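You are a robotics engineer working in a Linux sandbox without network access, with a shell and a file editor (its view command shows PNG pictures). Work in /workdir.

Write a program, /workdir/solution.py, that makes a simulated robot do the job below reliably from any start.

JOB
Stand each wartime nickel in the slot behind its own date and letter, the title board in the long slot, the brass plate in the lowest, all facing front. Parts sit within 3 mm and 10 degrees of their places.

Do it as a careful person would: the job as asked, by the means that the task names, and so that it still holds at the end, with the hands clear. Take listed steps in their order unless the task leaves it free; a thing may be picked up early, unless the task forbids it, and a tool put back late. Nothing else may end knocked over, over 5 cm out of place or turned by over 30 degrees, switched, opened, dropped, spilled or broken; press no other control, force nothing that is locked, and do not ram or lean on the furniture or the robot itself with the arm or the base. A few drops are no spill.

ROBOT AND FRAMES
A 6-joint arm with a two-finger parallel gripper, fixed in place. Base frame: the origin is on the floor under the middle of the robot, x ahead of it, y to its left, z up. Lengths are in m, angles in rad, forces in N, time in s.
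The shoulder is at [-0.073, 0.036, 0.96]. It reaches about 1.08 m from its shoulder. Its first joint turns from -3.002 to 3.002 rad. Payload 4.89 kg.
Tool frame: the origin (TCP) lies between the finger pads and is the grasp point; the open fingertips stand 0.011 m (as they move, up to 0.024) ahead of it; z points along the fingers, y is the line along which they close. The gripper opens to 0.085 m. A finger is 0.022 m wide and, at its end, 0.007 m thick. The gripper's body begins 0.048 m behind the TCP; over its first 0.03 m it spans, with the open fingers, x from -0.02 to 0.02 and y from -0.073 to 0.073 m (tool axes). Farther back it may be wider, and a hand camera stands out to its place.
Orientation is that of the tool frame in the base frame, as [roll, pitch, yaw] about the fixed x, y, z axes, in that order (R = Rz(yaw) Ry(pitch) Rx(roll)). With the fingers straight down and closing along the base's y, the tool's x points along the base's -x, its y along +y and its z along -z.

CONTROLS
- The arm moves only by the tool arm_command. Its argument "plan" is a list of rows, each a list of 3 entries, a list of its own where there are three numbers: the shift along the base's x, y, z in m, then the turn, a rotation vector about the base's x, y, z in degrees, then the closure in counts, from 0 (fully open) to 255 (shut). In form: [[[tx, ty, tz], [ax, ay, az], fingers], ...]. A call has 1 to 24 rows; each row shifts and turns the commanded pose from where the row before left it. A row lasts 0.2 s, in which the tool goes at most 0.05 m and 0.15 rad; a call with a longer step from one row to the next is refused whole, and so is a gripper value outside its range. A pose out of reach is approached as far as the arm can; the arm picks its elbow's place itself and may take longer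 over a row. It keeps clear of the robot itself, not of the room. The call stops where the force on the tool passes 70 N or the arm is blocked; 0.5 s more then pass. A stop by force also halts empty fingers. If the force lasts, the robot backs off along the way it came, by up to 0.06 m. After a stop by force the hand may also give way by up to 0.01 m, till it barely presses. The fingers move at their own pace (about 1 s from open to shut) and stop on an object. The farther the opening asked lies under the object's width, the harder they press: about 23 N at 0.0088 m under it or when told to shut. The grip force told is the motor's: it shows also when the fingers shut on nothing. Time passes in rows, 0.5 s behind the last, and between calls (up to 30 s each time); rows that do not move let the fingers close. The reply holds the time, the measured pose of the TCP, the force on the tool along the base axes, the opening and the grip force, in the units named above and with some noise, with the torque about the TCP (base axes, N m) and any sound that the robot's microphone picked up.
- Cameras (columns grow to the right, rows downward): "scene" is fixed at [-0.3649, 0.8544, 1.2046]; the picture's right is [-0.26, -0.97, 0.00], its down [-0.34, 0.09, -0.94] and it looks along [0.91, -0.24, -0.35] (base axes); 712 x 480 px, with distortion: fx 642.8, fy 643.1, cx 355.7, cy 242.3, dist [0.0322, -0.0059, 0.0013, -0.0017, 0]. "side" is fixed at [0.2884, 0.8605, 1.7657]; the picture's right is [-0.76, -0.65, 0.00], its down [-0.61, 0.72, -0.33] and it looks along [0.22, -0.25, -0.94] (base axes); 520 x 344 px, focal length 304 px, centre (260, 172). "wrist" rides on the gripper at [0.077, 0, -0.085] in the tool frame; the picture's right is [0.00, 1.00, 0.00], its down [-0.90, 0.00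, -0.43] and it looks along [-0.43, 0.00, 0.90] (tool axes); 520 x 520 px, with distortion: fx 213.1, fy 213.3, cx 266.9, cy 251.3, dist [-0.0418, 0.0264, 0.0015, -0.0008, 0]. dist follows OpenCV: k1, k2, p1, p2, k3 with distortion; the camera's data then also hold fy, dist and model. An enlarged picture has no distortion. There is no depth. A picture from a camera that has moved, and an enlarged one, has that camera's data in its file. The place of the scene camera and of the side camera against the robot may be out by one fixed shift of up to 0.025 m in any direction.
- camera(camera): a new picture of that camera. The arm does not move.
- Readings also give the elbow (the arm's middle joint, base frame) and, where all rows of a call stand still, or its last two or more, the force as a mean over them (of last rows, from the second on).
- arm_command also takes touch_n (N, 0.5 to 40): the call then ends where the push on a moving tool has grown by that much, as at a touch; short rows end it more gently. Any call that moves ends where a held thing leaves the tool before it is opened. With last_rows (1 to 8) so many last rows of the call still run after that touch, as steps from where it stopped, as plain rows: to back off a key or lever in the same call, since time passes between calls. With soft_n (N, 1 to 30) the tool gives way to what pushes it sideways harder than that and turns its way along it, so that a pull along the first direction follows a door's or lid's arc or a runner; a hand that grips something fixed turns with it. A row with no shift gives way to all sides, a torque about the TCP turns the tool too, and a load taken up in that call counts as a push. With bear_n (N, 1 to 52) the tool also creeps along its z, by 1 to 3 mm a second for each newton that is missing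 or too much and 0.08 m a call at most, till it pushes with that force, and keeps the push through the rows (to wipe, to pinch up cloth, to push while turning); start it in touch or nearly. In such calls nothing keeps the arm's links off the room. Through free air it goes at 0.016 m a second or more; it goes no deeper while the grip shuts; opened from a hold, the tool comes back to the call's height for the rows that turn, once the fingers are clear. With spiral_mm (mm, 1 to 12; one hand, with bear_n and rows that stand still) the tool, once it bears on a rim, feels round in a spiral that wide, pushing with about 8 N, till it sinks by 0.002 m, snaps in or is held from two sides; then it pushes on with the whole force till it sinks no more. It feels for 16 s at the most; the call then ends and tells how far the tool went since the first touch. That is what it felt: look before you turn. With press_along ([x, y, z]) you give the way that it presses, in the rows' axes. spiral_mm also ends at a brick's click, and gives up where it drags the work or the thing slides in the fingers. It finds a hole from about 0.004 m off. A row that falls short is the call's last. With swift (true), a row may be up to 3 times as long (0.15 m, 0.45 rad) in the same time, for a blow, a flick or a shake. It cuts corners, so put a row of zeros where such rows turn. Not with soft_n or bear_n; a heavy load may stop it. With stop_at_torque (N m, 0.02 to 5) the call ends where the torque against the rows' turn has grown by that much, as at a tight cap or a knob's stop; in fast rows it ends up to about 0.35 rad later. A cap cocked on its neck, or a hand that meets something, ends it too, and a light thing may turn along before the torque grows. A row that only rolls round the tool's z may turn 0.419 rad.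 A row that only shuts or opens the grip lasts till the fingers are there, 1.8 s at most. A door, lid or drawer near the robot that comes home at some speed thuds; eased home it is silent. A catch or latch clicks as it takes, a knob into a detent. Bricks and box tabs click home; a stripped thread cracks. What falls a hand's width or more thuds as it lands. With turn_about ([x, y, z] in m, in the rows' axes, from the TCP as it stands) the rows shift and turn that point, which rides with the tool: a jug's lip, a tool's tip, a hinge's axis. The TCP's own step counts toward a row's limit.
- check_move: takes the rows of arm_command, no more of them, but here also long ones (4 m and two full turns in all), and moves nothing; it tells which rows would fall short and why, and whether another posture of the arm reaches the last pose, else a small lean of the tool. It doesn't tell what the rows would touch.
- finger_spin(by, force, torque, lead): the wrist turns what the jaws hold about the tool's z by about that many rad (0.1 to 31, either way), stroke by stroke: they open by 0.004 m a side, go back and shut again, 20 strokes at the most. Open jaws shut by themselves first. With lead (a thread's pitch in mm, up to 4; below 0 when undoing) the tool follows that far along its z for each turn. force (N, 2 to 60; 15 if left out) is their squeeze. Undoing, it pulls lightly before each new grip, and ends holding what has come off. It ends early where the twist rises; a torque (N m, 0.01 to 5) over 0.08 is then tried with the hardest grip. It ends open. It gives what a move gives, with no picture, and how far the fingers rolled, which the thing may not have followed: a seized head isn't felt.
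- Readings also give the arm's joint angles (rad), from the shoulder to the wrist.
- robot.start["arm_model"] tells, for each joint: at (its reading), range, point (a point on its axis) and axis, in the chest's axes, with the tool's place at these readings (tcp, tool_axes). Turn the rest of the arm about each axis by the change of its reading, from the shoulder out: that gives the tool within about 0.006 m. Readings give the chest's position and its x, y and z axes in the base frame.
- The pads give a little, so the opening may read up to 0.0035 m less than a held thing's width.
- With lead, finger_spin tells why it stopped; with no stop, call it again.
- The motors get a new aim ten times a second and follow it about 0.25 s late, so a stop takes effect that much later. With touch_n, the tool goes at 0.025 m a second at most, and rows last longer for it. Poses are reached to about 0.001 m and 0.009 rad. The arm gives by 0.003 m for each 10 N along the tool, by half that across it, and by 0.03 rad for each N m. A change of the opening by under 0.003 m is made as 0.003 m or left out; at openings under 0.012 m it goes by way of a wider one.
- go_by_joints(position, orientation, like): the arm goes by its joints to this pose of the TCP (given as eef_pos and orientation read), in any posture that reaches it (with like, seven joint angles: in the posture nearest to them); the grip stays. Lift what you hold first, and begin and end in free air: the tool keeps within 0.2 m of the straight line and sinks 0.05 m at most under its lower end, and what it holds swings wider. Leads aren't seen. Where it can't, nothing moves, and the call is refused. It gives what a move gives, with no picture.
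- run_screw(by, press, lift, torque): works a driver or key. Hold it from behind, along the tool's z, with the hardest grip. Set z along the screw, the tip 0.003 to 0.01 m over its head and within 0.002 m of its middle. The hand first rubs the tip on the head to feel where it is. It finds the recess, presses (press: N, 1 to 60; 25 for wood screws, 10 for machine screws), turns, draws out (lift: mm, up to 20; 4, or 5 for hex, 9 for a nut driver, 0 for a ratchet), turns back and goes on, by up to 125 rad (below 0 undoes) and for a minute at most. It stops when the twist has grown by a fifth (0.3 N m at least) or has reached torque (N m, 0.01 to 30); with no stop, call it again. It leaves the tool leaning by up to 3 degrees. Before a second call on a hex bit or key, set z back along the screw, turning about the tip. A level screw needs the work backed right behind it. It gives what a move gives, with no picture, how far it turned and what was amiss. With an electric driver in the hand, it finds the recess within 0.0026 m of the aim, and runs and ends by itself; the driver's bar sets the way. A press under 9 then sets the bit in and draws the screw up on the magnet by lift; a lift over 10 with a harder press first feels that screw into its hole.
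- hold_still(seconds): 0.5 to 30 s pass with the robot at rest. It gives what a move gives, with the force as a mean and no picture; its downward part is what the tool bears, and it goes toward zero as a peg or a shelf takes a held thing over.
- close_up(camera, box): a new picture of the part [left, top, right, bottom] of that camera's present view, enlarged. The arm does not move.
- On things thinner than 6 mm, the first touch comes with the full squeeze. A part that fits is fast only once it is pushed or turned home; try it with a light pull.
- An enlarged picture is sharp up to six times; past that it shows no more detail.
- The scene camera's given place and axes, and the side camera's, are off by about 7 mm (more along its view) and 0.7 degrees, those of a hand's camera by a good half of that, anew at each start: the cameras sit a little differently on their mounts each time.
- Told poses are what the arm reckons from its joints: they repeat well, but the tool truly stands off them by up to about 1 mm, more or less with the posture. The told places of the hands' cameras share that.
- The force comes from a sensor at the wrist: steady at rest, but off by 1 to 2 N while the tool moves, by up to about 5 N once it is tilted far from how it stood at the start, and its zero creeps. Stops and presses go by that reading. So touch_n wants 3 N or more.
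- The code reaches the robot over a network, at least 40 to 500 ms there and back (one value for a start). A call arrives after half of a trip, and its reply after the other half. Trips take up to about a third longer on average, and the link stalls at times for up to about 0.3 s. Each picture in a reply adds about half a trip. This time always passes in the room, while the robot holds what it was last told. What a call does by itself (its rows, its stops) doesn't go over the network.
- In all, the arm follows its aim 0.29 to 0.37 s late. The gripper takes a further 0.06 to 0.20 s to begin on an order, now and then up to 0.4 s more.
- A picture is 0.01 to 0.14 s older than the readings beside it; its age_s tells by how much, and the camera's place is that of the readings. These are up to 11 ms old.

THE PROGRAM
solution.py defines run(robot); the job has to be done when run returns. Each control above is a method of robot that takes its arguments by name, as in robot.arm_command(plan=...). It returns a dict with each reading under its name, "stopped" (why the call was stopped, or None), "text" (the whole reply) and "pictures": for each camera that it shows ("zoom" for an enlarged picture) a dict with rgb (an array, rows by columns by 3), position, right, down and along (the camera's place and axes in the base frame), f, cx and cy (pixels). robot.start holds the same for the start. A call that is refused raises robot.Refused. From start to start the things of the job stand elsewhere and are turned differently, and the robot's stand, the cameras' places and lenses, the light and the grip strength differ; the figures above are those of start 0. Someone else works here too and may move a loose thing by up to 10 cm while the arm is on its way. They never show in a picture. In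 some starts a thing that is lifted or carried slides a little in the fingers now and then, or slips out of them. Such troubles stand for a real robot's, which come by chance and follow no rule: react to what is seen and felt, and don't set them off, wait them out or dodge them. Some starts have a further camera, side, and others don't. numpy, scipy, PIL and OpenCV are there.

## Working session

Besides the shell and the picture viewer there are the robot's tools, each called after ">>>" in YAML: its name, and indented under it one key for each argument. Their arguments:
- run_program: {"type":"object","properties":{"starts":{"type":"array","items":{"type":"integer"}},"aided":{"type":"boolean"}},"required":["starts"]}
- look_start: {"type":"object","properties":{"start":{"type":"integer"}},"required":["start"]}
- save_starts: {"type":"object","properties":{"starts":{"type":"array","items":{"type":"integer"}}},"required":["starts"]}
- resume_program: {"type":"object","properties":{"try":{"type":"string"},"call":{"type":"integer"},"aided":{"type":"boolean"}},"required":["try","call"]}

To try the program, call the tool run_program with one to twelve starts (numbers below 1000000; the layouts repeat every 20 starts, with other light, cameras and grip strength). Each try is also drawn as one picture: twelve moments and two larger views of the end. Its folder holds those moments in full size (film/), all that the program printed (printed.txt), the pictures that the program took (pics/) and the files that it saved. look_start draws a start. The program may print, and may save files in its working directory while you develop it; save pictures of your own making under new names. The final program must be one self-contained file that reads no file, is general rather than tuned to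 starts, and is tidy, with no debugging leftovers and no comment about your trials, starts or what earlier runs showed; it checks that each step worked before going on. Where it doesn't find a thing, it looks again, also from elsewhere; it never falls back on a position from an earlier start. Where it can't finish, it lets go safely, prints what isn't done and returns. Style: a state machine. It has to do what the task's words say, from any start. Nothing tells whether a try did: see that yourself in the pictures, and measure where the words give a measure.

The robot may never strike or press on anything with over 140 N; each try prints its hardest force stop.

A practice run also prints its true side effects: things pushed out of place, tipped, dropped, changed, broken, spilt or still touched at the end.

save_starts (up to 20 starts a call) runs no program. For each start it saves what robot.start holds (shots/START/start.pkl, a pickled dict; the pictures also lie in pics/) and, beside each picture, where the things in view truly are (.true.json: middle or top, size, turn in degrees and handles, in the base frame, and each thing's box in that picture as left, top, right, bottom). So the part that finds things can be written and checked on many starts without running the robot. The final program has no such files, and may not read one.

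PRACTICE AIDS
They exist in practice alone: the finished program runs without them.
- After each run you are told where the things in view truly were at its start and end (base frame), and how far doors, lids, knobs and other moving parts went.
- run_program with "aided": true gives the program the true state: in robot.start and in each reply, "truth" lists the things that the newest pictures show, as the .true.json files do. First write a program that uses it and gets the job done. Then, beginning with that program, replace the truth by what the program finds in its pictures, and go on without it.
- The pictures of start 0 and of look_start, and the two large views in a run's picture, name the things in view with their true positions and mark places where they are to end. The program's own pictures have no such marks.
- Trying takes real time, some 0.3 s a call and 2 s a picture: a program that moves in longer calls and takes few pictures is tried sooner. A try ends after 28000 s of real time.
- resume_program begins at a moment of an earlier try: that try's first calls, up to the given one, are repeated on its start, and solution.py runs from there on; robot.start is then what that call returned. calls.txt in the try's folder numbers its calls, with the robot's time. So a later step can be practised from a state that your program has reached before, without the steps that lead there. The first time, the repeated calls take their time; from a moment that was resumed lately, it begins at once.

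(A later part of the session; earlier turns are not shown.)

```bash
cd /workdir; cat src/d_plan.py src/e_room.py
```

```text
# ---------------------------------------------------------------- planning a grasp

STEEPEST = 61 * DEG
HOVER = 12 * MM
REGRASP_COST = 8
TILTS = np.arange(-6, 7) * 7.5 * DEG
SHARES = (0, -0.15, 0.15, -0.3, 0.3)    # of a part's length, by which a grasp is off its middle


class Grasp:
    """A way to hold a part: the tool's pose in the part's frame and the openings used.

    slack is the room left between part and fingers on the way in, and give a shift of the
    hand that is allowed for where the fingertips go right down to what the part lies on.
    """

    def __init__(self, tip, width, by_faces, cost, slack, give=np.zeros(3)):
        self.width, self.by_faces, self.cost, self.give = width, by_faces, cost, give
        self.force = 12 if cost < 6 else 7
        self.tool = tip @ pose([0, 0, -fingertip(width)])
        self.wide, self.narrow = width + slack * MM, width + 6.3 * MM
        self.tight = self.narrow > FULL_OPENING

    def points(self, opening):
        """The hand in the part's frame: open, shut, and open on its way in."""
        points = hand_points(opening)
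        return carry(self.tool, np.vstack([points, hand_points(self.width)[::3],
                                           points[::2] - [0, 0, 20 * MM]])) + self.give

    def ways_in(self, frame):
        """The tool's poses from beside the part to where the fingers shut.

        Where they barely span a lying part, one finger pushes it along while the other swings
        down past its far edge.
        """
        goal = frame @ self.tool
        if not self.tight:
            return [goal]
        across = goal[:3, 1] * (1 if goal[2, 1] > 0 else -1)
        axis = np.cross(across, frame[:3, 1] * np.sign(frame[2, 1]))
        hinge = pose(frame[:3, 3] - across * self.width / 2)
        return [shifted(hinge @ turn(axis * roll * DEG) @ inverse(hinge) @ goal, across * push * MM)
                for push, roll in zip((-5, *np.linspace(2, 8, 10)), (9, *np.linspace(9, 0, 10)))]


def from_above(point, yaw, tilt, overlap):
    """The fingertips' pose when they overlap a top edge at that point by so much."""
    return tool_pose(point - UP * overlap / 2, yaw, tilt) @ pose([0, 0, overlap / 2])


def grasps_of(kind):
    """All the grasps of a kind of part, whichever of its edges is uppermost."""
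    for spin, roll in itertools.product(QUARTER_TURNS, HALF_TURNS):
        width, thickness, height = (np.abs(spin[:3, :3]) @ kind.size).round(4)
        top, overlap = UP * height / 2, 7 * MM if kind is PLATE else kind.overlap
        for tilt, share in itertools.product(TILTS, SHARES):
            tip = from_above(top + [share * width, 0, 0], 0, [0, tilt, 0], overlap)
            cost = 4 * (kind is PLATE) + 2 * abs(share)
            yield Grasp(spin @ tip @ roll, thickness, True, cost, 10)
        for tilt in TILTS[1:-1] if width < FULL_OPENING - 10 * MM else []:
            tip = from_above(top, math.pi / 2, [tilt, 0, 0], kind.overlap)
            yield Grasp(spin @ tip @ roll, width, False, 4 * (kind is not PLATE), 14)
        # A part that lies is pinched by its edges with one corner of the fingertips.
        shares = [] if width > FULL_OPENING else SHARES if kind is TITLE else [0.2, 0.38]
        tilts = np.array([30, 37.5, 45, 52.5, 60, 75, 90]) * DEG
        for tilt, side, share, under in itertools.product(tilts, (-1, 1), shares, (0, 4 * MM)):
            corner = [0, side * (thickness / 2 + under), share * height]
            tip = tool_pose(corner, math.pi / 2, [side * tilt, 0, 0])
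            yield Grasp(spin @ tip @ pose([-side * HALF_FINGER, 0, 0]) @ roll, width, False,
                        (6 if under else 8) + 4 * abs(share), 20 if kind is TITLE else 14,
                        carry(spin, [0, 0 if under else -side * 3 * MM, 0]))


def pinches_of(kind):
    """Shallow grasps of the top edge, opened wide enough for a part that leans."""
    for tilt, yaw in itertools.product(TILTS, (0, math.pi)):
        tip = from_above(UP * kind.size[2] / 2, yaw, [0, tilt, 0], 10 * MM)
        yield Grasp(tip, kind.size[1], True, 0, 28)


def is_upright(frame):
    return abs(frame[2, 1]) < 0.05


def leaning(frame, kind, lean):
    """The part leant in its slot."""
    pivot = pose(frame[:3, 3] + UP * (kind.slot_depth - kind.height(frame)) / 2)
    return pivot @ turn(np.cross(frame[:3, 1], UP) * lean) @ inverse(pivot) @ frame


class Planner:
    """Chooses among some grasps of one kind of part."""

    def __init__(self, arm, kind, grasps):
        self.arm, self.kind = arm, kind
        body = [(np.eye(4), kind.size)]
        self.grasps = [g for g in grasps
                       if clearances(carry(g.tool, hand_points(g.wide)), body) > 3 * MM]
        self.tools = np.array([g.tool for g in self.grasps])
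        self.by_faces = np.array([g.by_faces for g in self.grasps])
        self.cost = np.array([g.cost for g in self.grasps])
        self.taking = np.array([g.points(g.wide) for g in self.grasps], np.float32)
        self.leaving = np.array([g.points(g.narrow) for g in self.grasps], np.float32)

    def reach(self, frame):
        """For each grasp the cost of the arm's posture, and the part's frame leant to suit it."""
        arm, kind = self.arm, self.kind
        leans = np.array([0, -0.5, 0.5, -1, 1] if is_upright(frame) else [0]) * kind.lean
        frames = np.array([leaning(frame, kind, lean) for lean in leans])
        tools = frames[:, None] @ self.tools
        spare = np.min([arm.spare(tools), arm.spare(tools @ pose([0, 0, -kind.overlap - 8 * MM])),
                        arm.spare(shifted(tools, UP * (kind.slot_depth + HOVER))),
                        arm.spare(shifted(tools, UP * 55 * MM)) + 9 * MM], axis=0)
        tilt = np.arccos(np.clip(-tools[..., 2, 2], -1, 1))
        cost = (np.abs(leans[:, None]) / (0.6 * DEG) + np.maximum(14 * MM - spare, 0) / (4 * MM)
                + tilt / (30 * DEG) + np.maximum(tilt - 45 * DEG, 0) / (10 * DEG)
                + np.maximum(np.abs(arm.posture(tools)[2]) - 2.8, 0) * 10)
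        cost[(spare < LEAST_SPARE) | (tilt > STEEPEST)] = np.inf
        cost[1:, ~self.by_faces] = np.inf
        return cost.min(axis=0), frames[cost.argmin(axis=0)]

    def stance(self, frame, obstacles, taking, among=True):
        """For each grasp the cost of taking or leaving the part at that frame."""
        cost, frames = self.reach(frame)
        cost[~(np.isfinite(cost) & among)] = np.inf
        open_ones = np.flatnonzero(np.isfinite(cost))
        tools = frames[open_ones] @ self.tools[open_ones]
        points = carry(frames[open_ones].astype(np.float32),
                       (self.taking if taking else self.leaving)[open_ones])
        room = np.minimum(clearances(points, obstacles),
                          clearances(self.arm.links(tools), obstacles, LINK_RADIUS))
        cost[open_ones] += np.where(room > 1 * MM, (ROOMY - room) / (1.5 * MM), np.inf)
        if not taking:
            pads = tools[:, :3, 3] + 10 * MM * tools[:, :3, 2] - frame[:3, 3]
            cost[open_ones] += np.abs(pads @ np.cross(frame[:3, 1], UP)) * 4 / self.kind.size[0]
        return cost

    def first_move(self, take, targets, obstacles):
        """The cheapest way to targets[0], where need be with new grasps at the other targets.

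        take is the cost of each grasp at the start. Gives the whole cost, the first grasp and
        the number of the first target.
        """
        among = np.isfinite(take) | (len(targets) > 1)
        leave = np.array([self.stance(target, obstacles, False, among) for target in targets])
        left = np.r_[0, np.full(len(targets) - 1, np.inf)]
        if len(targets) > 1:
            retake = np.array([self.stance(target, obstacles, True) for target in targets[1:]])
            for _ in range(3):
                onward = (leave + left[:, None]).min(axis=0) + self.cost
                left[1:] = REGRASP_COST + (retake + onward).min(axis=1)
        total = take + self.cost + leave + left[:, None]
        target, grasp = np.unravel_index(total.argmin(), total.shape)
        return total.min(), self.grasps[grasp], target

    def leant(self, frame, grasp):
        return self.reach(frame)[1][self.grasps.index(grasp)]


# ---------------------------------------------------------------- the room as known

# How far a thing may be off its expected frame, along and about its own axes.
LOOSE = np.array([50 * MM, 50 * MM, 30 * MM, 0.5 * DEG, 0.5 * DEG, 10 * DEG])
ON_TABLE = np.array([50 * MM, 50 * MM, 0.7 * MM, 0.15 * DEG, 0.15 * DEG, 10 * DEG])
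STANDING = np.array([20 * MM, 20 * MM, 0.25 * MM, 1 * DEG, 0.2 * DEG, 10 * DEG])
IN_SLOT = np.array([20 * MM, 0.3 * MM, 20 * MM, 1 * DEG, 10 * DEG, 0.5 * DEG])
ASLANT = np.array([20 * MM, 3 * MM, 20 * MM, 5 * DEG, 10 * DEG, 0.5 * DEG])
FREE = np.array([20 * MM, 20 * MM, 20 * MM, 15 * DEG, 15 * DEG, 15 * DEG])
LEANS = np.array([0, -8, 8, -3.5, 3.5]) * DEG
LEAST_OUTLINE = {HOLDER: 0.55, TITLE: 0.72, PLATE: 0.6}
SEATED = np.array([2.4, 2.4, 3.2]) * MM
LEANING = np.array([3, 10, 4]) * MM


class Room:
    """Where the table, the stand and the parts are, as far as the pictures have shown."""

    def __init__(self, table):
        self.table = table
        self.stand = None
        self.labels = [label_print(k, None) for k in range(len(LABELS))]
        self.parts = [Part(date, HOLDER, holder_prints(date)) for date in DATES]
        self.parts += [Part("title board", TITLE, TITLE_PRINTS, LONG_SLOT),
                       Part("brass plate", PLATE, PLATE_PRINTS, LOWEST_SLOT)]
        self.named = {part.name: part for part in self.parts}

    def fixtures(self):
        """The table, the stand, the trays and their rests, as boxes (frame, size)."""
        boxes = [(pose([0, 0, self.table - 0.05]), np.array([4, 4, 0.1]))]
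        for front, top in STEPS if self.stand is not None else []:
            depth = STAND_SIZE[1] / 2 - front
            boxes.append((self.stand @ pose([0, front + depth / 2, top / 2]),
                          np.array([STAND_SIZE[0], depth, top])))
        for part in self.parts:
            if part.rest is not None:
                (width, thickness, height), rise = part.kind.size, part.kind.rest_height
                boxes.append((part.rest @ pose(UP * (rise - height) / 2),
                              np.array([width + 14 * MM, thickness + 10 * MM, rise])))
                if part.kind is not HOLDER:
                    boxes.append((self.tray_of(part), TRAY_SIZE))
        return boxes

    @staticmethod
    def tray_of(part):
        return part.rest @ pose(-BACK_REST - UP * (part.kind.size[2] + TRAY_SIZE[2]) / 2)

    def others(self, part=None, seated=False):
        """The other parts as boxes, where they are or else where they are to end."""
        return [(self.seat_of(other) if seated else other.pose, other.kind.size)
                for other in self.parts if other is not part and other.pose is not None]

    def covered(self, part, frame, others):
        """Whether another part is in the way of this one at that frame or just above."""
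        points = carry(frame, lattice(part.kind.size, 9))
        points = np.vstack([points + UP * rise * MM for rise in (0, 13, 30)])
        return clearances(points, others) < -2 * MM

    def seat_of(self, part):
        return self.stand @ part.seat

    def in_stand(self, frame):
        inside = np.abs(carry(inverse(self.stand), frame[:3, 3])[:2]) < STAND_SIZE[:2] / 2
        return inside.all() and is_upright(frame)

    def stopovers(self, part, others, near):
        """Frames at which to set a part down for a new grasp.

        It may stand in a free slot, stand on a tray behind an empty rest, or lie on that rest.
        """
        def nearest_free(frames, count):
            free = [frame for frame in frames if not self.covered(part, frame, others)]
            return sorted(free, key=lambda frame: np.linalg.norm(frame[:3, 3] - near))[:count]
        _, thickness, height = part.kind.size
        seats = [self.seat_of(other) for other in self.parts if other.kind is part.kind]
        frames = [seat @ pose(UP * (part.kind.height(spin) - height) / 2) @ spin @ flip
                  for seat in [self.seat_of(part)] + nearest_free(seats, 1)
                  for spin in QUARTER_TURNS for flip in HALF_TURNS]
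        rests = [other.rest @ pose(-UP * HOLDER.size[2] / 2) for other in self.parts
                 if other.kind is HOLDER and other.moved]
        behind = [rest @ pose([0, 33 * MM, height / 2]) for rest in rests if part.kind is not TITLE]
        frames += [frame @ flip for frame in nearest_free(behind, 2) for flip in HALF_TURNS]
        face_down = (part.last if part.pose is None else part.pose)[2, 1] > 0.5
        lying = shifted(turn([math.pi * (face_down - 0.5), 0, 0]),
                        UP * (HOLDER.rest_height + thickness / 2))
        return frames + [frame @ turn([0, eighth * 45 * DEG, 0])
                         for frame in nearest_free([rest @ lying for rest in rests], 2)
                         for eighth in range(8)]

    def landing_spots(self, part, phase):
        """Spots ever farther from the way between a part's rest and where it was last."""
        way = np.linspace(part.last[:3, 3], part.rest[:3, 3], 5)[[0, 4, 2, 1, 3]] * [1, 1, 0]
        spots = [way[0]]
        for radius, turns, point in itertools.product((0, 0.125, 0.24), range(12), way):
            spot = point + radius * heading(phase + turns * 150 * DEG)
            if np.linalg.norm(spots - spot, axis=1).min() > (0.115 if radius else 0.07):
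                spots.append(spot)
        return np.array(spots) + UP * (self.table + 0.025)

    def is_known(self, frame):
        return any(distance(frame, other) < 5 * MM for other, _ in self.others())

    def standing_height(self, kind):
        return self.table + TRAY_SIZE[2] + kind.size[2] / 2

    def spot_stand(self, view, level, spread, likely=()):
        """The stand's frame and sightings in a view, wherever it is; or None."""
        found = [track([view], guess, self.labels, spread, 8 * MM, 4)
                 for guess in (*likely, *stand_guesses(view, level)[:3])]
        return max(filter(None, found), key=lambda fit: len(fit[1]), default=None)

    def note_stand(self, view, anywhere):
        """Updates the stand's frame, and that of the parts in it. Tells whether it was seen."""
        prior = shifted(self.stand, UP * (self.table - self.stand[2, 3]))
        found = (track([view], prior, self.labels, ON_TABLE, 5 * MM, 3)
                 or anywhere and self.spot_stand(view, self.table, ON_TABLE))
        if not found or not self.labels_agree(view, *found):
            return False
        self.stand = found[0]
        for part in self.parts:
            if part.berth is not None:
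                part.pose = self.stand @ part.berth
        return True

    def labels_agree(self, view, frame, sightings):
        """Whether the labels read as they should; a fit that is one slot off does not."""
        return np.mean([DATES[date_scores(view, frame, s.lettering).argmax()] == s.lettering.date
                        for s in sightings]) > 0.6

    def note_rest(self, part, frame):
        """Notes a part that stands on its tray. A tray that has moved takes its rests along."""
        half = UP * part.kind.size[2] / 2
        rest = upright(carry(frame, -half) + half, bearing(frame[:, 0]))
        if part.kind is not HOLDER and part.rest is not None and distance(part.rest, rest) > 4 * MM:
            tray = [(self.tray_of(part), TRAY_SIZE + UP)]
            for other in self.parts:
                if other.moved and clearances(other.rest[None, :3, 3], tray) < 0:
                    other.rest = rest @ inverse(part.rest) @ other.rest
        part.pose, part.rest = frame, rest

    def note_resting(self, view, part):
        """Tells whether the view shows the part in its rest, where it may lean."""
        rest = shifted(part.rest, UP * (self.standing_height(part.kind) - part.rest[2, 3]))
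        for lean in LEANS:
            found = track([view], leaning(rest, part.kind, lean), part.prints, STANDING, 6 * MM)
            if found and (part.kind is not HOLDER or read_holder(view, found[0]) == part.name):
                self.note_rest(part, found[0])
                return True
        return False

    def note_standing(self, view):
        """Notes each missing part that stands on a tray in this view."""
        wanted = {part.name: part for part in self.parts if part.pose is None and not part.moved}
        searches = [(HOLDER, holder_prints(None), None)] if set(wanted) & set(DATES) else []
        searches += [(p.kind, p.prints, p) for p in wanted.values() if p.kind is not HOLDER]
        for kind, prints, known in searches:
            for guess in standing_guesses(view, prints[0], self.standing_height(kind)):
                found = not self.is_known(guess) and track([view], guess, prints, STANDING, 6 * MM,
                                                           min(len(prints), 2))
                part = found and (known or wanted.get(read_holder(view, found[0])))
                if part:
                    self.note_rest(part, found[0])
                    part.shade = shade_of(view, part.pose, kind)

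    def note_part(self, part, frame, views):
        """Notes the part at that frame; or the holder that it turns out to be, by its date.

        The views are those that show its lettering.
        """
        if part.kind is HOLDER and views:
            view = max(views, key=lambda view: view.facing(frame @ FACE))
            other = self.named.get(read_holder(view, frame), part)
            if other is not part and not other.placed:
                part.mislay()
                other.mislay()
                part.last, part = other.last, other
        error = inverse(self.seat_of(part)) @ frame
        part.pose, part.moved, part.searches = frame, True, 0
        part.read = part.read or bool(views)
        part.placed = ((np.abs(error[:3, 3] + UP * MM) < SEATED).all()
                       and angle_between(error, np.eye(4)) < 7 * DEG
                       and (part.kind is PLATE or bool(views)))
        part.leans = (not part.placed and part.kind is not PLATE and bool(views)
                      and (np.abs(error[:3, 3]) < LEANING).all() and error[0, 0] > math.cos(3 * DEG)
                      and error[2, 2] > 0)
        if part.placed:
            part.berth, part.pose = part.seat, self.seat_of(part)
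        return part

    def note_slotted(self, views, part):
        """Tells whether the views show the part in the slot into which it was put."""
        for lean in LEANS:
            frame = leaning(self.stand @ part.berth, part.kind, lean)
            fits = [track(views, frame @ spin, part.marks, ASLANT if views[1:] else IN_SLOT, 8 * MM)
                    for spin in part.kind.spins]
            if any(fits):
                break
        frame, sightings = max(filter(None, fits), key=lambda fit: len(reading(fit[1])),
                               default=(None, []))
        if not reading(sightings):
            if len(sightings) < 2:
                return False
            if not part.read and max(view.facing(frame @ FACE) for view in views) > 0.43:
                frame = frame @ HALF_TURNS[1]
        part = self.note_part(part, frame, reading(sightings))
        part.berth = inverse(self.stand) @ part.pose
        return True

    def by_lettering(self, views, part):
        """The frame of a part that is about upright, from its lettering in two views or more."""
        for view in views:
            guesses = [part.rest, self.seat_of(part)]
            guesses += standing_guesses(view, part.prints[0], self.standing_height(part.kind))
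            for guess in guesses:
                if self.is_known(guess):
                    continue
                found = track([view], guess, part.prints, FREE, 10 * MM)
                found = found and track(views, found[0], part.prints, FREE, 6 * MM)
                read_in = set(reading(found[1])) if found and not self.is_known(found[0]) else ()
                if len(read_in) > 1 and (part.kind is not HOLDER
                                         or any(read_holder(seen, found[0]) for seen in read_in)):
                    return found[0], reading(found[1])
        return None

    def by_outline(self, views, part, near):
        """The frame of a part that lies or leans anyhow, and the views that show its lettering."""
        evidence = [Evidence(view, part, self.others(part)) for view in views]
        guesses = outline_guesses(evidence, part.kind, near)
        guesses += [[frame] for frame in (part.last, part.rest, part.rest @ HALF_TURNS[1],
                                          self.seat_of(part))]
        frame, score = fit_outline(evidence, part.kind, guesses)
        tint = max(seen.tint(frame, Wireframe(part.kind)) for seen in evidence)
        frame, read_in = orient(views, part, frame)
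        clear = score > LEAST_OUTLINE[part.kind] and tint > 0
        if (clear or read_in) and not self.is_known(frame):
            return frame, read_in
        return None
```

```bash
cd /workdir; cat src/f_job.py
```

```text
# ---------------------------------------------------------------- the job

MOST_STATES = 900
MOST_ATTEMPTS = 16
MOST_SEARCHES = 3
TOUCH = 5
STAND_OUTLINE = corners([0.26, 0.14, 0.04]) + [0, -0.012, 0.05]
# Scans for the stand: how far out to look, from how far inward and above, and degrees apart.
SCANS = [(0.76, 0.1, 0.42, 22), (0.8, 0, 0.32, 12)]
AROUND = np.array([[-0.14, 0, 0.21], [-0.04, 0.11, 0.23], [0.06, 0, 0.23], [-0.04, -0.11, 0.23]])
# Shifts in mm along and across a slot at which to feel for it.
FEELS_BY_FACES = [(0, 0), (2.5, 0), (-2.5, 0), (5, 0), (-5, 0), (0, 1.8), (0, -1.8), (7.5, 0),
                  (-7.5, 0)]
FEELS_BY_EDGES = [(0, 0), (0, 2), (0, -2), (2, 0), (-2, 0), (0, 4), (0, -4), (0, 6)]


class Job:
    """The state machine. Each state is a method that returns the next one, or None at the end."""

    def __init__(self, robot):
        self.robot = robot
        self.arm = Arm(robot)
        self.eye = Eye(self.arm)
        self.room = Room(self.arm.base[2] - 0.2)
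        self.planners = {kind: Planner(self.arm, kind, grasps_of(kind)) for kind in KINDS}
        self.chance = np.random.default_rng(0)
        self.part = None        # the part being dealt with
        self.fresh = None       # the part that has just been sighted
        self.grasp = None
        self.in_hand = None     # the held part's frame in the tool's
        self.source = None      # the tool's pose on taking it
        self.target = None      # the frame at which it is to be set down
        self.leads = [(0, 0)]   # how far the slots have led the tool aside, in the stand's axes
        self.misses = 0
        self.scans = 0
        self.inspected = False

    def run(self):
        state = self.find_stand
        for _ in range(MOST_STATES):
            state = self.step(state)
            if state is None:
                return
        if self.in_hand is not None:
            self.step(self.put_back)
        self.finish()

    def step(self, state):
        try:
            return state()
        except Slipped:
            return self.lose
        except self.robot.Refused:
            return self.regain

    # ------------------------------------------------------------ moving and looking

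    def headroom(self, tools):
        """How far the tool must rise for the arm and its load to clear all that stands."""
        boxes = self.room.fixtures() + self.room.others()
        tops = [carry(frame, corners(size))[:, 2].max() for frame, size in boxes]
        tops += [self.room.table + STAND_SIZE[2] + part.kind.height(part.last)
                 for part in self.room.parts if part.pose is None and part.last is not None]
        points = hand_points(0.05)
        if self.in_hand is not None:
            points = np.vstack([points, carry(self.in_hand, corners(self.part.kind.size))])
        lowest = min(carry(tools, points)[..., 2].min(),
                     self.arm.links(tools)[..., 2].min() - LINK_RADIUS)
        return max(max(self.room.table + 0.1, *tops) + 18 * MM - lowest, 0)

    def aloft(self, tool):
        return shifted(tool, UP * self.headroom(tool))

    def cross_to(self, goal, rest=2):
        """Goes up and across until the tool is over the goal, clear of all that stands."""
        start, over = self.aloft(self.arm.aim), self.aloft(goal)
        extra = UP * self.headroom(np.array(self.arm.path(start, over, 0.05)))
        route = [shifted(start, extra)] * 2 if distance(start, self.arm.aim) > 3 * MM else []
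        return self.arm.move(*route, shifted(over, extra), over, rest=rest)

    def come_down_on(self, goal):
        """Goes over the goal and down to it, feeling its way. Tells whether it got there."""
        if not self.cross_to(goal):
            return False
        self.arm.tare()
        return self.arm.move(self.aloft(goal), goal, step=0.012, touch=TOUCH)

    def view_from(self, place, points, like=None):
        self.cross_to(self.eye.vantage(place, points, self.arm.aim if like is None else like))
        return self.eye.look(points)

    def view_of_face(self, frame, kind, also=(), side=0.0):
        """A view of a part that stands at the frame, and of some more points."""
        outline = np.vstack([carry(frame, corners(kind.size + [0.03, 0.02, 0.01])), *also])
        offset = (turn(UP * side) @ frame)[:3, 1] * -0.115 + UP * 0.185
        return self.view_from(frame[:3, 3] + offset * (1.35 if kind is TITLE else 1), outline)

    def scan_views(self):
        """Views of the table about where the stand was or the fixed camera looks.

        Wide ones come first; in a bright light only the close ones show the labels' lettering.
        """
        scene, stand = self.robot.start["pictures"]["scene"], self.room.stand
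        aim = scene["position"] + scene["along"] * 1.15 if stand is None else stand[:3, 3]
        for (radius, inward, height, step), side in itertools.product(SCANS, (0, 1, 2, -1, -2)):
            angle = bearing(aim - self.arm.base) + (side + self.chance.normal(0, 0.2)) * step * DEG
            spot = self.arm.base * [1, 1, 0] + heading(angle) * radius + UP * self.room.table
            area = carry(upright(spot, angle), corners([height + 0.03, height + 0.08, 0]))
            yield self.view_from(spot - inward * heading(angle) + height * UP, area,
                                 tool_pose(spot, angle + math.pi))

    def resight_stand(self, toward=(0, 0, 0), like=None):
        """Looks at the stand from its front, or else for it. Gives the view, or None."""
        for retry in range(3):
            stand = self.room.stand
            place = np.array(toward) * [0.5, 0.2, 0] + [0, -0.04, 0.3 + 0.03 * retry]
            view = self.view_from(carry(stand, place), carry(stand, STAND_OUTLINE), like)
            if self.room.note_stand(view, True):
                if distance(stand, self.room.stand) < 15 * MM:
                    return view
            elif not any(self.room.note_stand(wide, True) for wide in self.scan_views()):
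                break
            like = None
        return None

    # ------------------------------------------------------------ finding things

    def find_stand(self):
        self.scans += 1
        for view in self.scan_views() if self.scans <= MOST_SEARCHES else []:
            for rise in (0, 0.035, -0.035):
                found = self.room.spot_stand(view, self.room.table + rise, LOOSE)
                if found:
                    self.room.stand = found[0]
                    return self.calibrate
        return self.find_stand if self.scans < MOST_SEARCHES else self.finish

    def calibrate(self):
        """Fits the camera's mount and the stand's frame to views from several sides."""
        room, groups = self.room, []
        stances = ((0, -28), (-80, 0), (-140, 10), (0, 12), (80, -20), (140, 0))
        for yaw, tilt in stances * 2:
            middle = carry(room.stand, LABELS.mean(axis=0))
            tool = tool_pose(middle, bearing(self.arm.base - middle) + yaw * DEG)
            tool = tool @ turn([0, tilt * DEG, 0]) @ pose(-CAMERA[:3, 3] + [0.035, 0, -0.25])
            self.cross_to(self.arm.drawn_in(tool, 10 * MM))
            view = self.eye.look(carry(room.stand, STAND_OUTLINE))
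            found = room.spot_stand(view, room.stand[2, 3], LOOSE, [room.stand])
            if found:
                groups.append(found[1])
                if self.fit_mount(sum(groups, []), found[0]) > 0.9:
                    groups = groups[-1:]
                    self.fit_mount(groups[0], found[0])
            complete = len({s.lettering for group in groups for s in group}) == len(LABELS)
            if complete and len(groups) >= len(stances):
                break
        if not complete or len(groups) < 3:
            return self.find_stand
        views = [group[0].view for group in groups]
        scores = sum(np.array([date_scores(view, room.stand, label) for label in room.labels])
                     for view in views)
        dates = [DATES[k] for k in linear_sum_assignment(-scores)[1]]
        room.labels = [label_print(k, date) for k, date in enumerate(dates)]
        for label, date in zip(LABELS, dates):
            room.named[date].mouth = label + LABEL_TO_SLOT
        self.fit_mount(sight_all(views, room.stand, room.labels, 2 * MM), room.stand)
        room.table = room.stand[2, 3]
        return self.survey

    def fit_mount(self, sightings, prior):
        """Sets the mount and the stand's frame; gives the worst view's error in pixels."""
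        views = {s.view for s in sightings}
        spread = np.r_[[5 * MM] * 3, [0.6 * DEG] * 3, LOOSE]

        def misfit(change):
            for view in views:
                view.set_mount(change[:6] * spread[:6])
            frame = nudged(prior, change[6:] * spread[6:])
            return np.concatenate([s.misfit(frame) / 0.3 for s in sightings] + [change])
        change = least_squares(misfit, np.zeros(12), loss="soft_l1", f_scale=2.0).x
        misfit(change)
        self.eye.mount = change[:6] * spread[:6]
        self.room.stand = nudged(prior, change[6:] * spread[6:])
        return max(np.median([np.abs(s.misfit(self.room.stand)).mean()
                              for s in sightings if s.view is view]) for view in views)

    def survey_spots(self):
        """Frames to look at from the front: beside the stand, and around the parts found there."""
        room, seen = self.room, []
        middle = bearing(room.stand[:3, 3] - self.arm.base)
        foot = self.arm.base * [1, 1, 0] + UP * (room.table + 0.04)

        def novelty(frame):
            return min([1 / (1 + distance(frame, room.stand))] + [distance(frame, s) for s in seen])
        for radius, side in ((0.77, 25), (0.84, 38), (0.66, 32), (0.84, 14), (0.76, 45)):
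            for angle in middle + (np.array([side, -side]) + self.chance.normal(0, 1.5, 2)) * DEG:
                yield upright(foot + heading(angle) * radius, angle - math.pi / 2)
            for _ in range(2):
                found = [p.pose for p in room.parts if p.pose is not None and not p.moved]
                if found:
                    seen.append(max(found, key=novelty))
                    yield seen[-1]

    def survey(self):
        """Looks over the trays until each part that has not been handled yet is found."""
        def missing():
            return [part for part in self.room.parts if part.pose is None and not part.moved]
        for spot in self.survey_spots():
            if not missing():
                break
            outward = self.arm.outward(spot[:3, 3])
            like = tool_pose(spot[:3, 3], bearing(-outward), np.cross(outward, UP) * 0.5)
            area = carry(spot, corners([0.32, 0.27, 0]))
            self.room.note_standing(self.view_from(carry(spot, [0, -0.23, 0.26]), area, like))
        for part in missing():
            part.searches += 1
        return self.choose

    def search(self):
        """Looks for a part where it may have come to lie, from several sides."""
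        part, room = self.part, self.room
        part.mislay()
        part.searches += 1
        for spot in room.landing_spots(part, self.chance.uniform(0, math.tau)):
            found = self.locate(part, spot)
            if found and np.linalg.norm((found[0][:3, 3] - spot)[:2]) > 0.07:
                found = self.locate(part, np.array([*found[0][:2, 3], spot[2]]))
            if found:
                self.fresh = room.note_part(part, *found)
                break
        return self.choose

    def locate(self, part, spot):
        """The part's frame near that spot and the views that show its lettering; or None."""
        axes = upright(spot, bearing(spot - self.arm.base))
        area = carry(axes, corners([0.2, 0.2, 0.04]) * (1.35 if part.kind is TITLE else 1))
        places = carry(axes, AROUND + self.chance.normal(0, 8 * MM, AROUND.shape))
        views = [self.view_from(place, area) for place in places]
        found = self.room.by_lettering(views, part) or self.room.by_outline(views, part, spot)
        if found and not found[1] and abs(found[0][2, 1]) < 0.5:
            return orient(views + [self.view_of_face(found[0], part.kind)], part, found[0])
        return found

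    # ------------------------------------------------------------ choosing

    def plan(self, part, last=False):
        """The next move for a part as (cost, grasp, target), now or once all others are placed."""
        room, planner = self.room, self.planners[part.kind]
        others = room.others(part, seated=last)
        obstacles = room.fixtures() + others
        if self.in_hand is not None:
            take = np.where([grasp is self.grasp for grasp in planner.grasps], 0, np.inf)
        else:
            take = planner.stance(part.pose, obstacles, True,
                                  [grasp not in part.barred for grasp in planner.grasps])
        targets = [room.seat_of(part)]
        cost, grasp, first = planner.first_move(take, targets, obstacles)
        if cost > REGRASP_COST + 7:
            targets += room.stopovers(part, others, self.arm.base)
            cost, grasp, first = planner.first_move(take, targets, obstacles)
        return cost, grasp, targets[first]

    def urgency(self, part, cost):
        """How much harder the part would be to place later on. Front rows go first."""
        if part.berth is not None:
            return math.inf
        return min(self.plan(part, last=True)[0], 50) - cost - 10 * part.mouth[1]

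    def choose(self):
        room = self.room
        todo = [part for part in room.parts if not part.placed
                and part.attempts < MOST_ATTEMPTS and part.searches < MOST_SEARCHES]
        if not todo:
            return self.finish if self.inspected else self.inspect
        for self.part in todo:
            if self.part.pose is None:
                return self.survey if self.part.last is None else self.search
            if self.part.leans and self.part.attempts < MOST_ATTEMPTS / 2:
                return self.straighten
        free = [p for p in todo if not room.covered(p, room.seat_of(p), room.others(p))]
        clear = [p for p in free if not room.covered(p, p.pose, room.others(p))]
        for group, kind in itertools.product((clear, free), KINDS):
            costs = {part: self.plan(part)[0] for part in group if part.kind is kind}
            ready = [part for part, cost in costs.items() if cost < math.inf]
            if ready:
                self.part = max(ready, key=lambda p: len(ready) > 1 and self.urgency(p, costs[p]))
                return self.sight_part
        self.part = min(todo, key=lambda part: part.attempts)
        self.part.attempts += 4
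        self.part.barred.clear()
        return self.search

    # ------------------------------------------------------------ one part

    def sight_part(self):
        part, room = self.part, self.room
        if part is self.fresh:
            return self.take
        if part.moved:
            return self.search if part.berth is None else self.verify
        for side in (0, 30 * DEG):
            if room.note_resting(self.view_of_face(part.rest, part.kind, side=side), part):
                return self.take
        part.attempts += 1
        for other in room.parts:
            if not other.moved:
                other.mislay()
        return self.survey

    def close_on(self, frame):
        """Shuts the fingers round the part at that frame. Tells whether it is held."""
        arm, grasp = self.arm, self.grasp
        entry, *onward = grasp.ways_in(frame)
        before = entry @ pose([0, 0, -self.part.kind.overlap - 8 * MM])
        tip = [0, 0, fingertip(grasp.width)]
        self.fresh, self.inspected = None, False
        arm.set_opening(grasp.wide)
        if not self.come_down_on(before):
            return False
        arm.settle(before, tip)
        if arm.move(shifted(arm.aim, (entry - before)[:3, 3]), step=4 * MM, rest=1, touch=TOUCH):
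            arm.settle(entry, tip)
        if distance(arm.tool, entry) < 2.5 * MM:
            if onward:
                trim = (arm.aim - entry)[:3, 3]
                arm.move(*(shifted(tool, trim) for tool in onward), step=2 * MM)
            if arm.grip(grasp.width):
                self.source, self.in_hand = arm.tool, inverse(grasp.tool)
                self.in_hand[[0, 2], 3] = (inverse(arm.tool) @ frame)[[0, 2], 3]
                return True
        arm.open(grasp.wide)
        arm.move(arm.aim @ inverse(entry) @ before, step=0.01)
        return False

    def take(self):
        part = self.part
        part.attempts += 1
        cost, self.grasp, _ = self.plan(part)
        if cost == math.inf:
            self.fresh = None
            return self.choose
        if not self.close_on(self.planners[part.kind].leant(part.pose, self.grasp)):
            part.barred.append(self.grasp)
            return self.sight_part
        part.mislay()
        part.moved, self.misses = True, 0
        return self.lift

    def straighten(self):
        """Pinches the top of a part that leans in its slot, which sets it upright."""
        part, room = self.part, self.room
        part.attempts += 3
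        part.leans = False
        planner = Planner(self.arm, part.kind, pinches_of(part.kind))
        self.target = room.seat_of(part)
        costs = planner.stance(self.target, room.fixtures() + room.others(part), True)
        self.grasp = planner.grasps[costs.argmin()]
        if costs.min() < math.inf and self.close_on(planner.leant(self.target, self.grasp)):
            return self.release
        return self.choose

    def lift(self):
        self.arm.move(shifted(self.arm.aim, UP * (self.part.kind.rest_height + 5 * MM)),
                      step=6 * MM, rest=0)
        return self.sight_slot

    def sight_slot(self):
        """Sights the stand with the part in hand, and settles on the slot to put it in."""
        cost, _, self.target = self.plan(self.part)
        if cost < math.inf and self.room.in_stand(self.target):
            stand = self.room.stand
            if not self.resight_stand(carry(inverse(stand), self.target[:3, 3]), self.goal()):
                return self.put_back
            self.target = self.room.stand @ inverse(stand) @ self.target
            if distance(stand, self.room.stand) > 3 * MM:
                cost, _, self.target = self.plan(self.part)
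        if cost == math.inf:
            return self.put_back
        return self.insert if self.room.in_stand(self.target) else self.lay_down

    def goal(self, along=0, across=0):
        """The tool's pose with the part at its target, shifted along and across the slot."""
        frame = self.planners[self.part.kind].leant(self.target, self.grasp)
        shift = np.median(self.leads, axis=0) + [along * MM, across * MM]
        return shifted(frame @ inverse(self.in_hand), self.room.stand[:3, :2] @ shift)

    def push(self, goal, force, soft=True):
        """Lowers the part on the goal and presses. Gives by how much it stays too high."""
        arm, depth = self.arm, self.part.kind.slot_depth
        middle = carry(goal, self.in_hand[:3, 3])
        foot = carry(inverse(goal), middle - UP * self.part.kind.height(self.target) / 2)
        arm.settle(shifted(goal, UP * (arm.aim - goal)[2, 3]), foot)
        arm.move(shifted(arm.aim, UP * ((goal - arm.aim)[2, 3] + depth + 3 * MM)),
                 step=3 * MM, rest=0, touch=TOUCH)
        arm.press(force, soft)
        return (arm.tool - goal)[2, 3]

    def draw_out(self, goal, height):
        """Lifts the part until it is that high over the goal, and goes there."""
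        over = shifted(goal, UP * height)
        risen = shifted(self.arm.aim, UP * (over - self.arm.aim)[2, 3])
        self.arm.move(risen, risen, over, step=6 * MM)

    def note_lead(self):
        """Remembers how far aside of its goal the slot has taken the tool."""
        led = (self.arm.tool - self.goal())[:3, 3] @ self.room.stand[:3, :2]
        self.leads.append(np.median(self.leads, axis=0) + led)

    def insert(self):
        """A part that has slid down in the fingers is in the slot although the tool stays high."""
        depth, goal = self.part.kind.slot_depth, self.goal()
        arrived = self.come_down_on(shifted(goal, UP * (depth + HOVER)))
        gap = self.push(goal, self.grasp.force) if arrived else (self.arm.tool - goal)[2, 3]
        if abs(gap) < 1.5 * MM:
            self.note_lead()
        if -4 * MM < gap < (6 if self.part.kind is HOLDER else 3) * MM:
            return self.release
        self.misses += 1
        self.draw_out(goal, max(gap, 0) + depth + 8 * MM)
        if self.misses == 1:
            return self.sight_slot
        return self.feel_about if 0 < gap < depth + 2 * HOVER else self.put_back

    def feel_about(self):
        """Sets a part straight on the wood before the slot, then finds the slot by touch."""
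        depth, force = self.part.kind.slot_depth, self.grasp.force
        self.draw_out(self.goal(0, -7), (self.arm.aim - self.goal())[2, 3])
        rim = self.push(self.goal(0, -7), 1.6 * force, soft=False)
        if rim < 0.32 * depth:
            return self.release
        feels = FEELS_BY_FACES if self.grasp.by_faces else FEELS_BY_EDGES
        for share, feel in itertools.product((0.68, 0.45), feels):
            self.draw_out(self.goal(*feel), rim + 8 * MM)
            if rim - self.push(self.goal(*feel), force) > share * depth:
                self.note_lead()
                return self.release
        self.draw_out(self.goal(), rim + 8 * MM)
        return self.put_back

    def let_go(self):
        """Eases off slowly, lest the stand should rock; then opens and draws back."""
        arm = self.arm
        arm.move(arm.tool, step=1.2 * MM, rest=1)
        self.in_hand = None
        arm.open(self.grasp.narrow)
        arm.move(arm.aim @ pose([0, 0, -self.part.kind.overlap - 8 * MM]), step=0.012, rest=0)

    def release(self):
        self.part.pose, self.part.berth = self.target, inverse(self.room.stand) @ self.target
        self.part.barred.clear()
        self.let_go()
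        return self.verify

    def set_down(self, goal, height):
        if self.come_down_on(shifted(goal, UP * height)):
            self.arm.press(4)
        self.part.last = self.arm.tool @ self.in_hand
        self.let_go()
        return self.search

    def lay_down(self):
        """Leaves the held part on a tray, to be taken anew."""
        self.part.barred.clear()
        return self.set_down(self.goal(), 4 * MM)

    def put_back(self):
        """Sets the held part down where it was taken from."""
        self.part.barred.append(self.grasp)
        self.part.attempts += 2
        return self.set_down(self.source, self.part.kind.rest_height + HOVER)

    def verify(self):
        """Checks that the part stands down in the slot, and which way round."""
        part, room, views = self.part, self.room, []
        for side in (0, 60 * DEG, -60 * DEG):
            labels = carry(room.stand, LABELS)
            nearest = labels[np.argsort(np.linalg.norm(labels - part.pose[:3, 3], axis=1))[:4]]
            also = (nearest[:, None] + corners([0.05, 0.05, 0])).reshape(-1, 3)
            views.append(self.view_of_face(part.pose, part.kind, also, side))
            stand_seen = room.note_stand(views[-1], False)
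            if room.note_slotted(views, part) and (part.placed or len(views) > 1):
                self.fresh = part
                return self.choose
            if not stand_seen:
                self.resight_stand()
        part.mislay()
        return self.choose

    # ------------------------------------------------------------ troubles and the end

    def lose(self):
        """The part has slipped out: it is to be looked for under the hand."""
        self.part.mislay()
        self.part.read = False
        self.part.last, self.in_hand = self.arm.tool @ self.in_hand, None
        return self.choose

    def regain(self):
        """After a refused call: takes new readings and goes on from where the arm is."""
        self.arm.read(self.robot.hold_still(seconds=0.5))
        self.arm.aim = self.arm.tool
        if self.in_hand is not None:
            return self.put_back
        return self.choose if self.room.parts[0].mouth is not None else self.find_stand

    def inspect(self):
        """Checks once more that all the placed parts still stand as they should."""
        self.inspected = True
        view = self.resight_stand([0, -0.5, 0])
        for self.part in [part for part in self.room.parts if part.placed]:
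            if not (view and self.room.note_slotted([view], self.part) and self.part.placed):
                self.verify()
        return self.choose

    def finish(self):
        self.arm.move(shifted(self.aloft(self.arm.aim), UP * 0.03))
        missing = [part.name for part in self.room.parts if not part.placed]
        print("Not done: " + ", ".join(missing) if missing else "All parts stand in their slots.")


def run(robot):
    Job(robot).run()
```

```bash
cd /workdir; cat dev/lg.py; cat dev/b5.py; cat dev/sm.py; ls runs | tail -14; ls runs/027_start318; cat src/zz_dev.py
```

```text
import sys,pickle,cv2,os,numpy as np
def load(run):
    L=pickle.load(open(f'/workdir/runs/{run}/log.pkl','rb'))
    fs=sorted((f for f in os.listdir(f'/workdir/runs/{run}/pics') if f.endswith('zoom.png')),key=lambda f:int(f.split('_')[0]))
    for k,l in enumerate(L):
        l['pic']['rgb']=np.ascontiguousarray(cv2.imread(f'/workdir/runs/{run}/pics/{fs[k]}')[...,::-1]) if len(fs)==len(L) else cv2.imdecode(l['pic']['rgb'],1)
    return L
def sheet(ims,nc,sz,tags=None,out='/workdir/m.png',gamma=.7):
    o=[]
    for k,im in enumerate(ims):
        im=cv2.resize((255*(im/255.)**gamma).astype(np.uint8),(sz,int(sz*im.shape[0]/im.shape[1])),interpolation=cv2.INTER_AREA)
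        if tags: cv2.putText(im,tags[k],(3,14),0,.5,(0,255,0))
        o.append(im)
    while len(o)%nc: o.append(o[0]*0)
    cv2.imwrite(out,np.vstack([np.hstack(o[i:i+nc]) for i in range(0,len(o),nc)])[...,::-1])
if __name__=='__main__':
    L=load(sys.argv[1]); sel=[l for l in L if eval(sys.argv[2],dict(l))]
    sheet([l['pic']['rgb'] for l in sel],int(sys.argv[3]),int(sys.argv[4]),[f"{l['n']} {l['state']} {l['part']}" for l in sel]); print(len(sel),sel[0]['pic']['rgb'].shape,[round(l['pic']['f']) for l in sel])
# replay the searches and verifications of logged runs with the present code
import sys,time; sys.path[:0]=['/workdir','/workdir/dev']
from lg import *
import solution as S
from solution import *
np.set_printoptions(precision=1,suppress=True,linewidth=200)
def room_of(l):
    r=Room(l['table']); r.stand=l['stand']
    for p in r.parts:
        for k,v in l['parts'][p.name].items(): setattr(p,k,v)
    for p in r.parts[:11]:
        i=np.argmin(np.linalg.norm(LABELS+LABEL_TO_SLOT-p.mouth,axis=1)); r.labels[i]=label_print(i,p.name)
    return r
def near(ls,F,p):
    T=[t for l in ls for t in l['truth'] or [] if ('holder' if p.kind is HOLDER else p.name) in t['name']]
    if not T: return ''
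    t=min(T,key=lambda t:np.linalg.norm(t['centre']-F[:3,3]))
    return f"err{(F[:3,3]-t['centre'])@F[:3,:3]*1000} yaw{(bearing(F[:,0])/DEG-t['yaw']+180)%360-180:.0f} tilt{math.degrees(math.acos(min(1,F[2,2]))):.0f}/{t['tilt']}"
fo=S.fit_outline
def fo2(ev,kind,g):
    F,sc=fo(ev,kind,g); print(f"   [outline {sc:.2f} tint {np.array([e.tint(F,Wireframe(kind)) for e in ev])}]",end=' '); return F,sc
S.fit_outline=fo2
if __name__=='__main__':
  for run in sys.argv[2:]:
    L=load(run); i=0
    while i<len(L):
        l=L[i]; j=i+1
        while j<len(L) and (L[j]['state'],L[j]['part'])==(l['state'],l['part']) and L[j]['n']-L[j-1]['n']<=4 and j-i<4: j+=1
        ls=L[i:j]; i=j
        if not eval(sys.argv[1],dict(l)): continue
        r=room_of(l); p=r.named[l['part']]; V=[View(m['pic'],m['mount']) for m in ls]
        if l['state']=='verify':
            np0=r.note_part; out=[]
            def npart(p,F,v): q=np0(p,F,v); d=inverse(r.seat_of(q))@F; out.append(f"placed={q.placed} seen{len(v)} {d[:3,3]*1000} {turn_between(np.eye(4),d)/DEG} {near(ls,F,p)}"); return q
            r.note_part=npart
            for k in range(len(V)):
                r.note_stand(V[k],False)
                if r.note_slotted(V[:k+1],p): break
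            print(run[2:],l['n'],'verify',p.name,k+1,*out)
        if l['state']=='sight_part':
            ok=r.note_resting(V[0],p); print(run[2:],l['n'],'sight',p.name,ok and near(ls,p.pose,p))
        if l['state']=='search' and len(V)==4:
            spot=np.mean([v.on_level(v.eye+np.linalg.inv(v.matrix[:,:3])@[260,260,1],.785) for v in V],0)
            f=r.by_lettering(V,p) or r.by_outline(V,p,spot); print(run[2:],l['n'],'search',p.name,f and (len(f[1]),near(ls,f[0],p)))
import sys,glob,re
for d in sorted(glob.glob(f"/workdir/runs/{sys.argv[1]}_start*"),key=lambda d:int(d.split("start")[1])):
    L=open(d+"/dev.txt").read().split("\n"); print("==",d.split("_")[-1],open(d+"/printed.txt").read().strip()[:80], "gaps"," ".join(l.split()[3] for l in L if l.startswith("    push")))
    for l in L:
        if re.search(r"STOP|REFUSED|TEXT|feel_about|put_back|lay_down|\] search|placed=False|regain|straighten|Trace|Error|INJECT|\] take [^=]*$|shove",l) or len(re.findall("survey|find_stand|calibrate",l)) and not l.startswith(("[0-","[2-","[3-")) and int(l[1:].split("-")[0])>25:
            print(re.sub(r"the commanded pose is now the measured one|placed=False","",l)[:int(sys.argv[2]) if len(sys.argv)>2 else 125])
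022_start126
022_start151
027_start121
027_start126
027_start301
027_start307
027_start318
027_start324
027_start334
027_start350
027_start354
027_start363
027_start372
027_start379
calls.txt
dev.txt
film
film.png
log.pkl
pics
printed.txt
solution.py


# ======== DEV HOOK (not in final) ========
import pickle as _pk, traceback as _tb, time as _time
np.set_printoptions(precision=1, suppress=True, linewidth=200)
_T0 = _time.time(); _LOG = []; _F = open("dev.txt", "w") if __name__ != "solution" else None
def dbg(*a): print(*a, file=_F, flush=True)
class _Spy:
    def __init__(s, r): s.r = r; s.start = r.start; s.Refused = r.Refused; s.n = 0; s.truth = {}; s.last = r.start; s.job = None; s.state = ""; s.t = 0
    def __getattr__(s, name):
        def call(**kw):
            if s.n > 1300 or _time.time() - _T0 > 2400: raise SystemError("dev budget spent")
            try: rep = getattr(s.r, name)(**kw)
            except s.r.Refused as e: dbg("   REFUSED", s.n, str(e)[:300]); s.n += 1; raise
            s.n += 1
            if "time" in rep: s.last = rep; s.t = rep["time"]
            if rep.get("stopped") and "as much as was asked" not in rep["stopped"]: dbg("   STOP", s.n, s.state, rep["stopped"][:110], np.array(rep["eef_pos"]) * 1000, rep["force"])
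            for line in rep["text"].split("\n"):
                if any(k in line for k in ("sound", "heard", "short")): dbg("   TEXT", s.n, line[:160])
            if rep.get("pictures"):
                j = s.job; s.things = rep.get("truth"); r = j.room
                pic = dict(list(rep["pictures"].values())[0]); pic["rgb"] = cv2.imencode(".jpg", pic["rgb"], [1, 97])[1]
                _LOG.append(dict(n=s.n, pic=pic, state=s.state, tool=j.arm.tool, mount=j.eye.mount, stand=r.stand, table=r.table, part=j.part and j.part.name,
                                 parts={p.name: {k: getattr(p, k) for k in ("pose", "rest", "last", "berth", "shade", "moved", "placed", "mouth")} for p in r.parts},
                                 in_hand=j.in_hand, truth=rep.get("truth"), opening=j.arm.opening))
            return rep
        return call
def _near(spy, frame, key):
    T = [t for t in (getattr(spy, "things", None) or []) if key in t["name"]]
    if not T or frame is None: return ""
    t = min(T, key=lambda t: np.linalg.norm(np.array(t["centre"]) - frame[:3, 3]))
    e = (frame[:3, 3] - t["centre"]) @ frame[:3, :3] * 1000
    return f"err{e} yaw{(bearing(frame[:, 0]) / DEG - t['yaw'] + 180) % 360 - 180:.1f} tilt{math.degrees(math.acos(min(1, frame[2, 2]))):.0f}/{t['tilt']}"
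_KEY = lambda p: "holder" if p.kind is HOLDER else p.name
def run(robot):
    spy = _Spy(robot); job = Job(spy); spy.job = job; room = job.room
    push0 = job.push
    def push(goal, force, soft=True):
        gap = push0(goal, force, soft); d = inverse(job.target) @ job.arm.tool @ job.in_hand
        dbg(f"    push {force:.0f}N gap {gap * 1000:.1f} at{d[:3, 3] * 1000} rot{turn_between(np.eye(4), d) / DEG}", spy.last["force"], spy.last["moment"]); return gap
    job.push = push
    fo0 = fit_outline
    def fo(*a):
        F, sc = fo0(*a); dbg(f"    outline {sc:.2f} {F[:3, 3] * 1000}"); return F, sc
    globals()["fit_outline"] = fo
    np0 = room.note_part
    def npart(part, frame, views):
        q = np0(part, frame, views); d = inverse(room.seat_of(q)) @ frame
        dbg(f"    noted {q.name} placed={q.placed} seen{len(views)}", f"{d[:3, 3] * 1000} {turn_between(np.eye(4), d) / DEG}" if room.in_stand(frame) else f"at{frame[:3, 3] * 1000} up{-frame[2, 1]:.2f}", _near(spy, frame, _KEY(q))); return q
    room.note_part = npart
    state = globals().get("_first", lambda j: j.find_stand)(job)
    try:
        for _ in range(500):
            if not state: break
            name = spy.state = state.__name__; t0 = _time.process_time(); n0 = spy.n
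            state = job.step(state); p = job.part; extra = ""
            if name in ("calibrate",): extra = f"mount{job.eye.mount * 1000} table {room.table:.4f}"
            if name in ("calibrate", "sight_slot", "find_stand") and room.stand is not None: extra += " " + _near(spy, room.stand @ pose([0, 0, .035]), "stand") + f" {room.stand[:3, 3] * 1000} {bearing(room.stand[:, 0]) / DEG:.2f}"
            if name == "inspect": extra = f"leads {np.median(job.leads, axis=0) * 1000}"
            if name == "survey": extra = "missing " + str([q.name for q in room.parts if q.pose is None and not q.placed])
            if name == "choose" and p: extra = p.name
            if name == "sight_part": extra = _near(spy, p.pose, _KEY(p))
            if name == "take" and job.in_hand is not None: g = job.grasp; extra = f"{'F' if g.by_faces else 'E' if g.force == 12 else 'C'} cost={g.cost:.1f} z={g.tool[:3, 2]} tilt={math.degrees(math.acos(min(1, -job.arm.tool[2, 2]))):.0f} spare={job.arm.posture(job.arm.tool)[0] * 1000:.0f} w={job.arm.opening}"
            if name not in ("lift", "release", "choose") or state.__name__ not in ("sight_slot", "verify", "sight_part"):
                dbg(f"[{n0}-{spy.n} t{spy.t:.0f} c{_time.process_time() - t0:.1f}] {name} {p.name if p else ''} {extra}")
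    except Exception:
        dbg(_tb.format_exc()); raise
    finally:
        _pk.dump(_LOG, open("log.pkl", "wb"))
```

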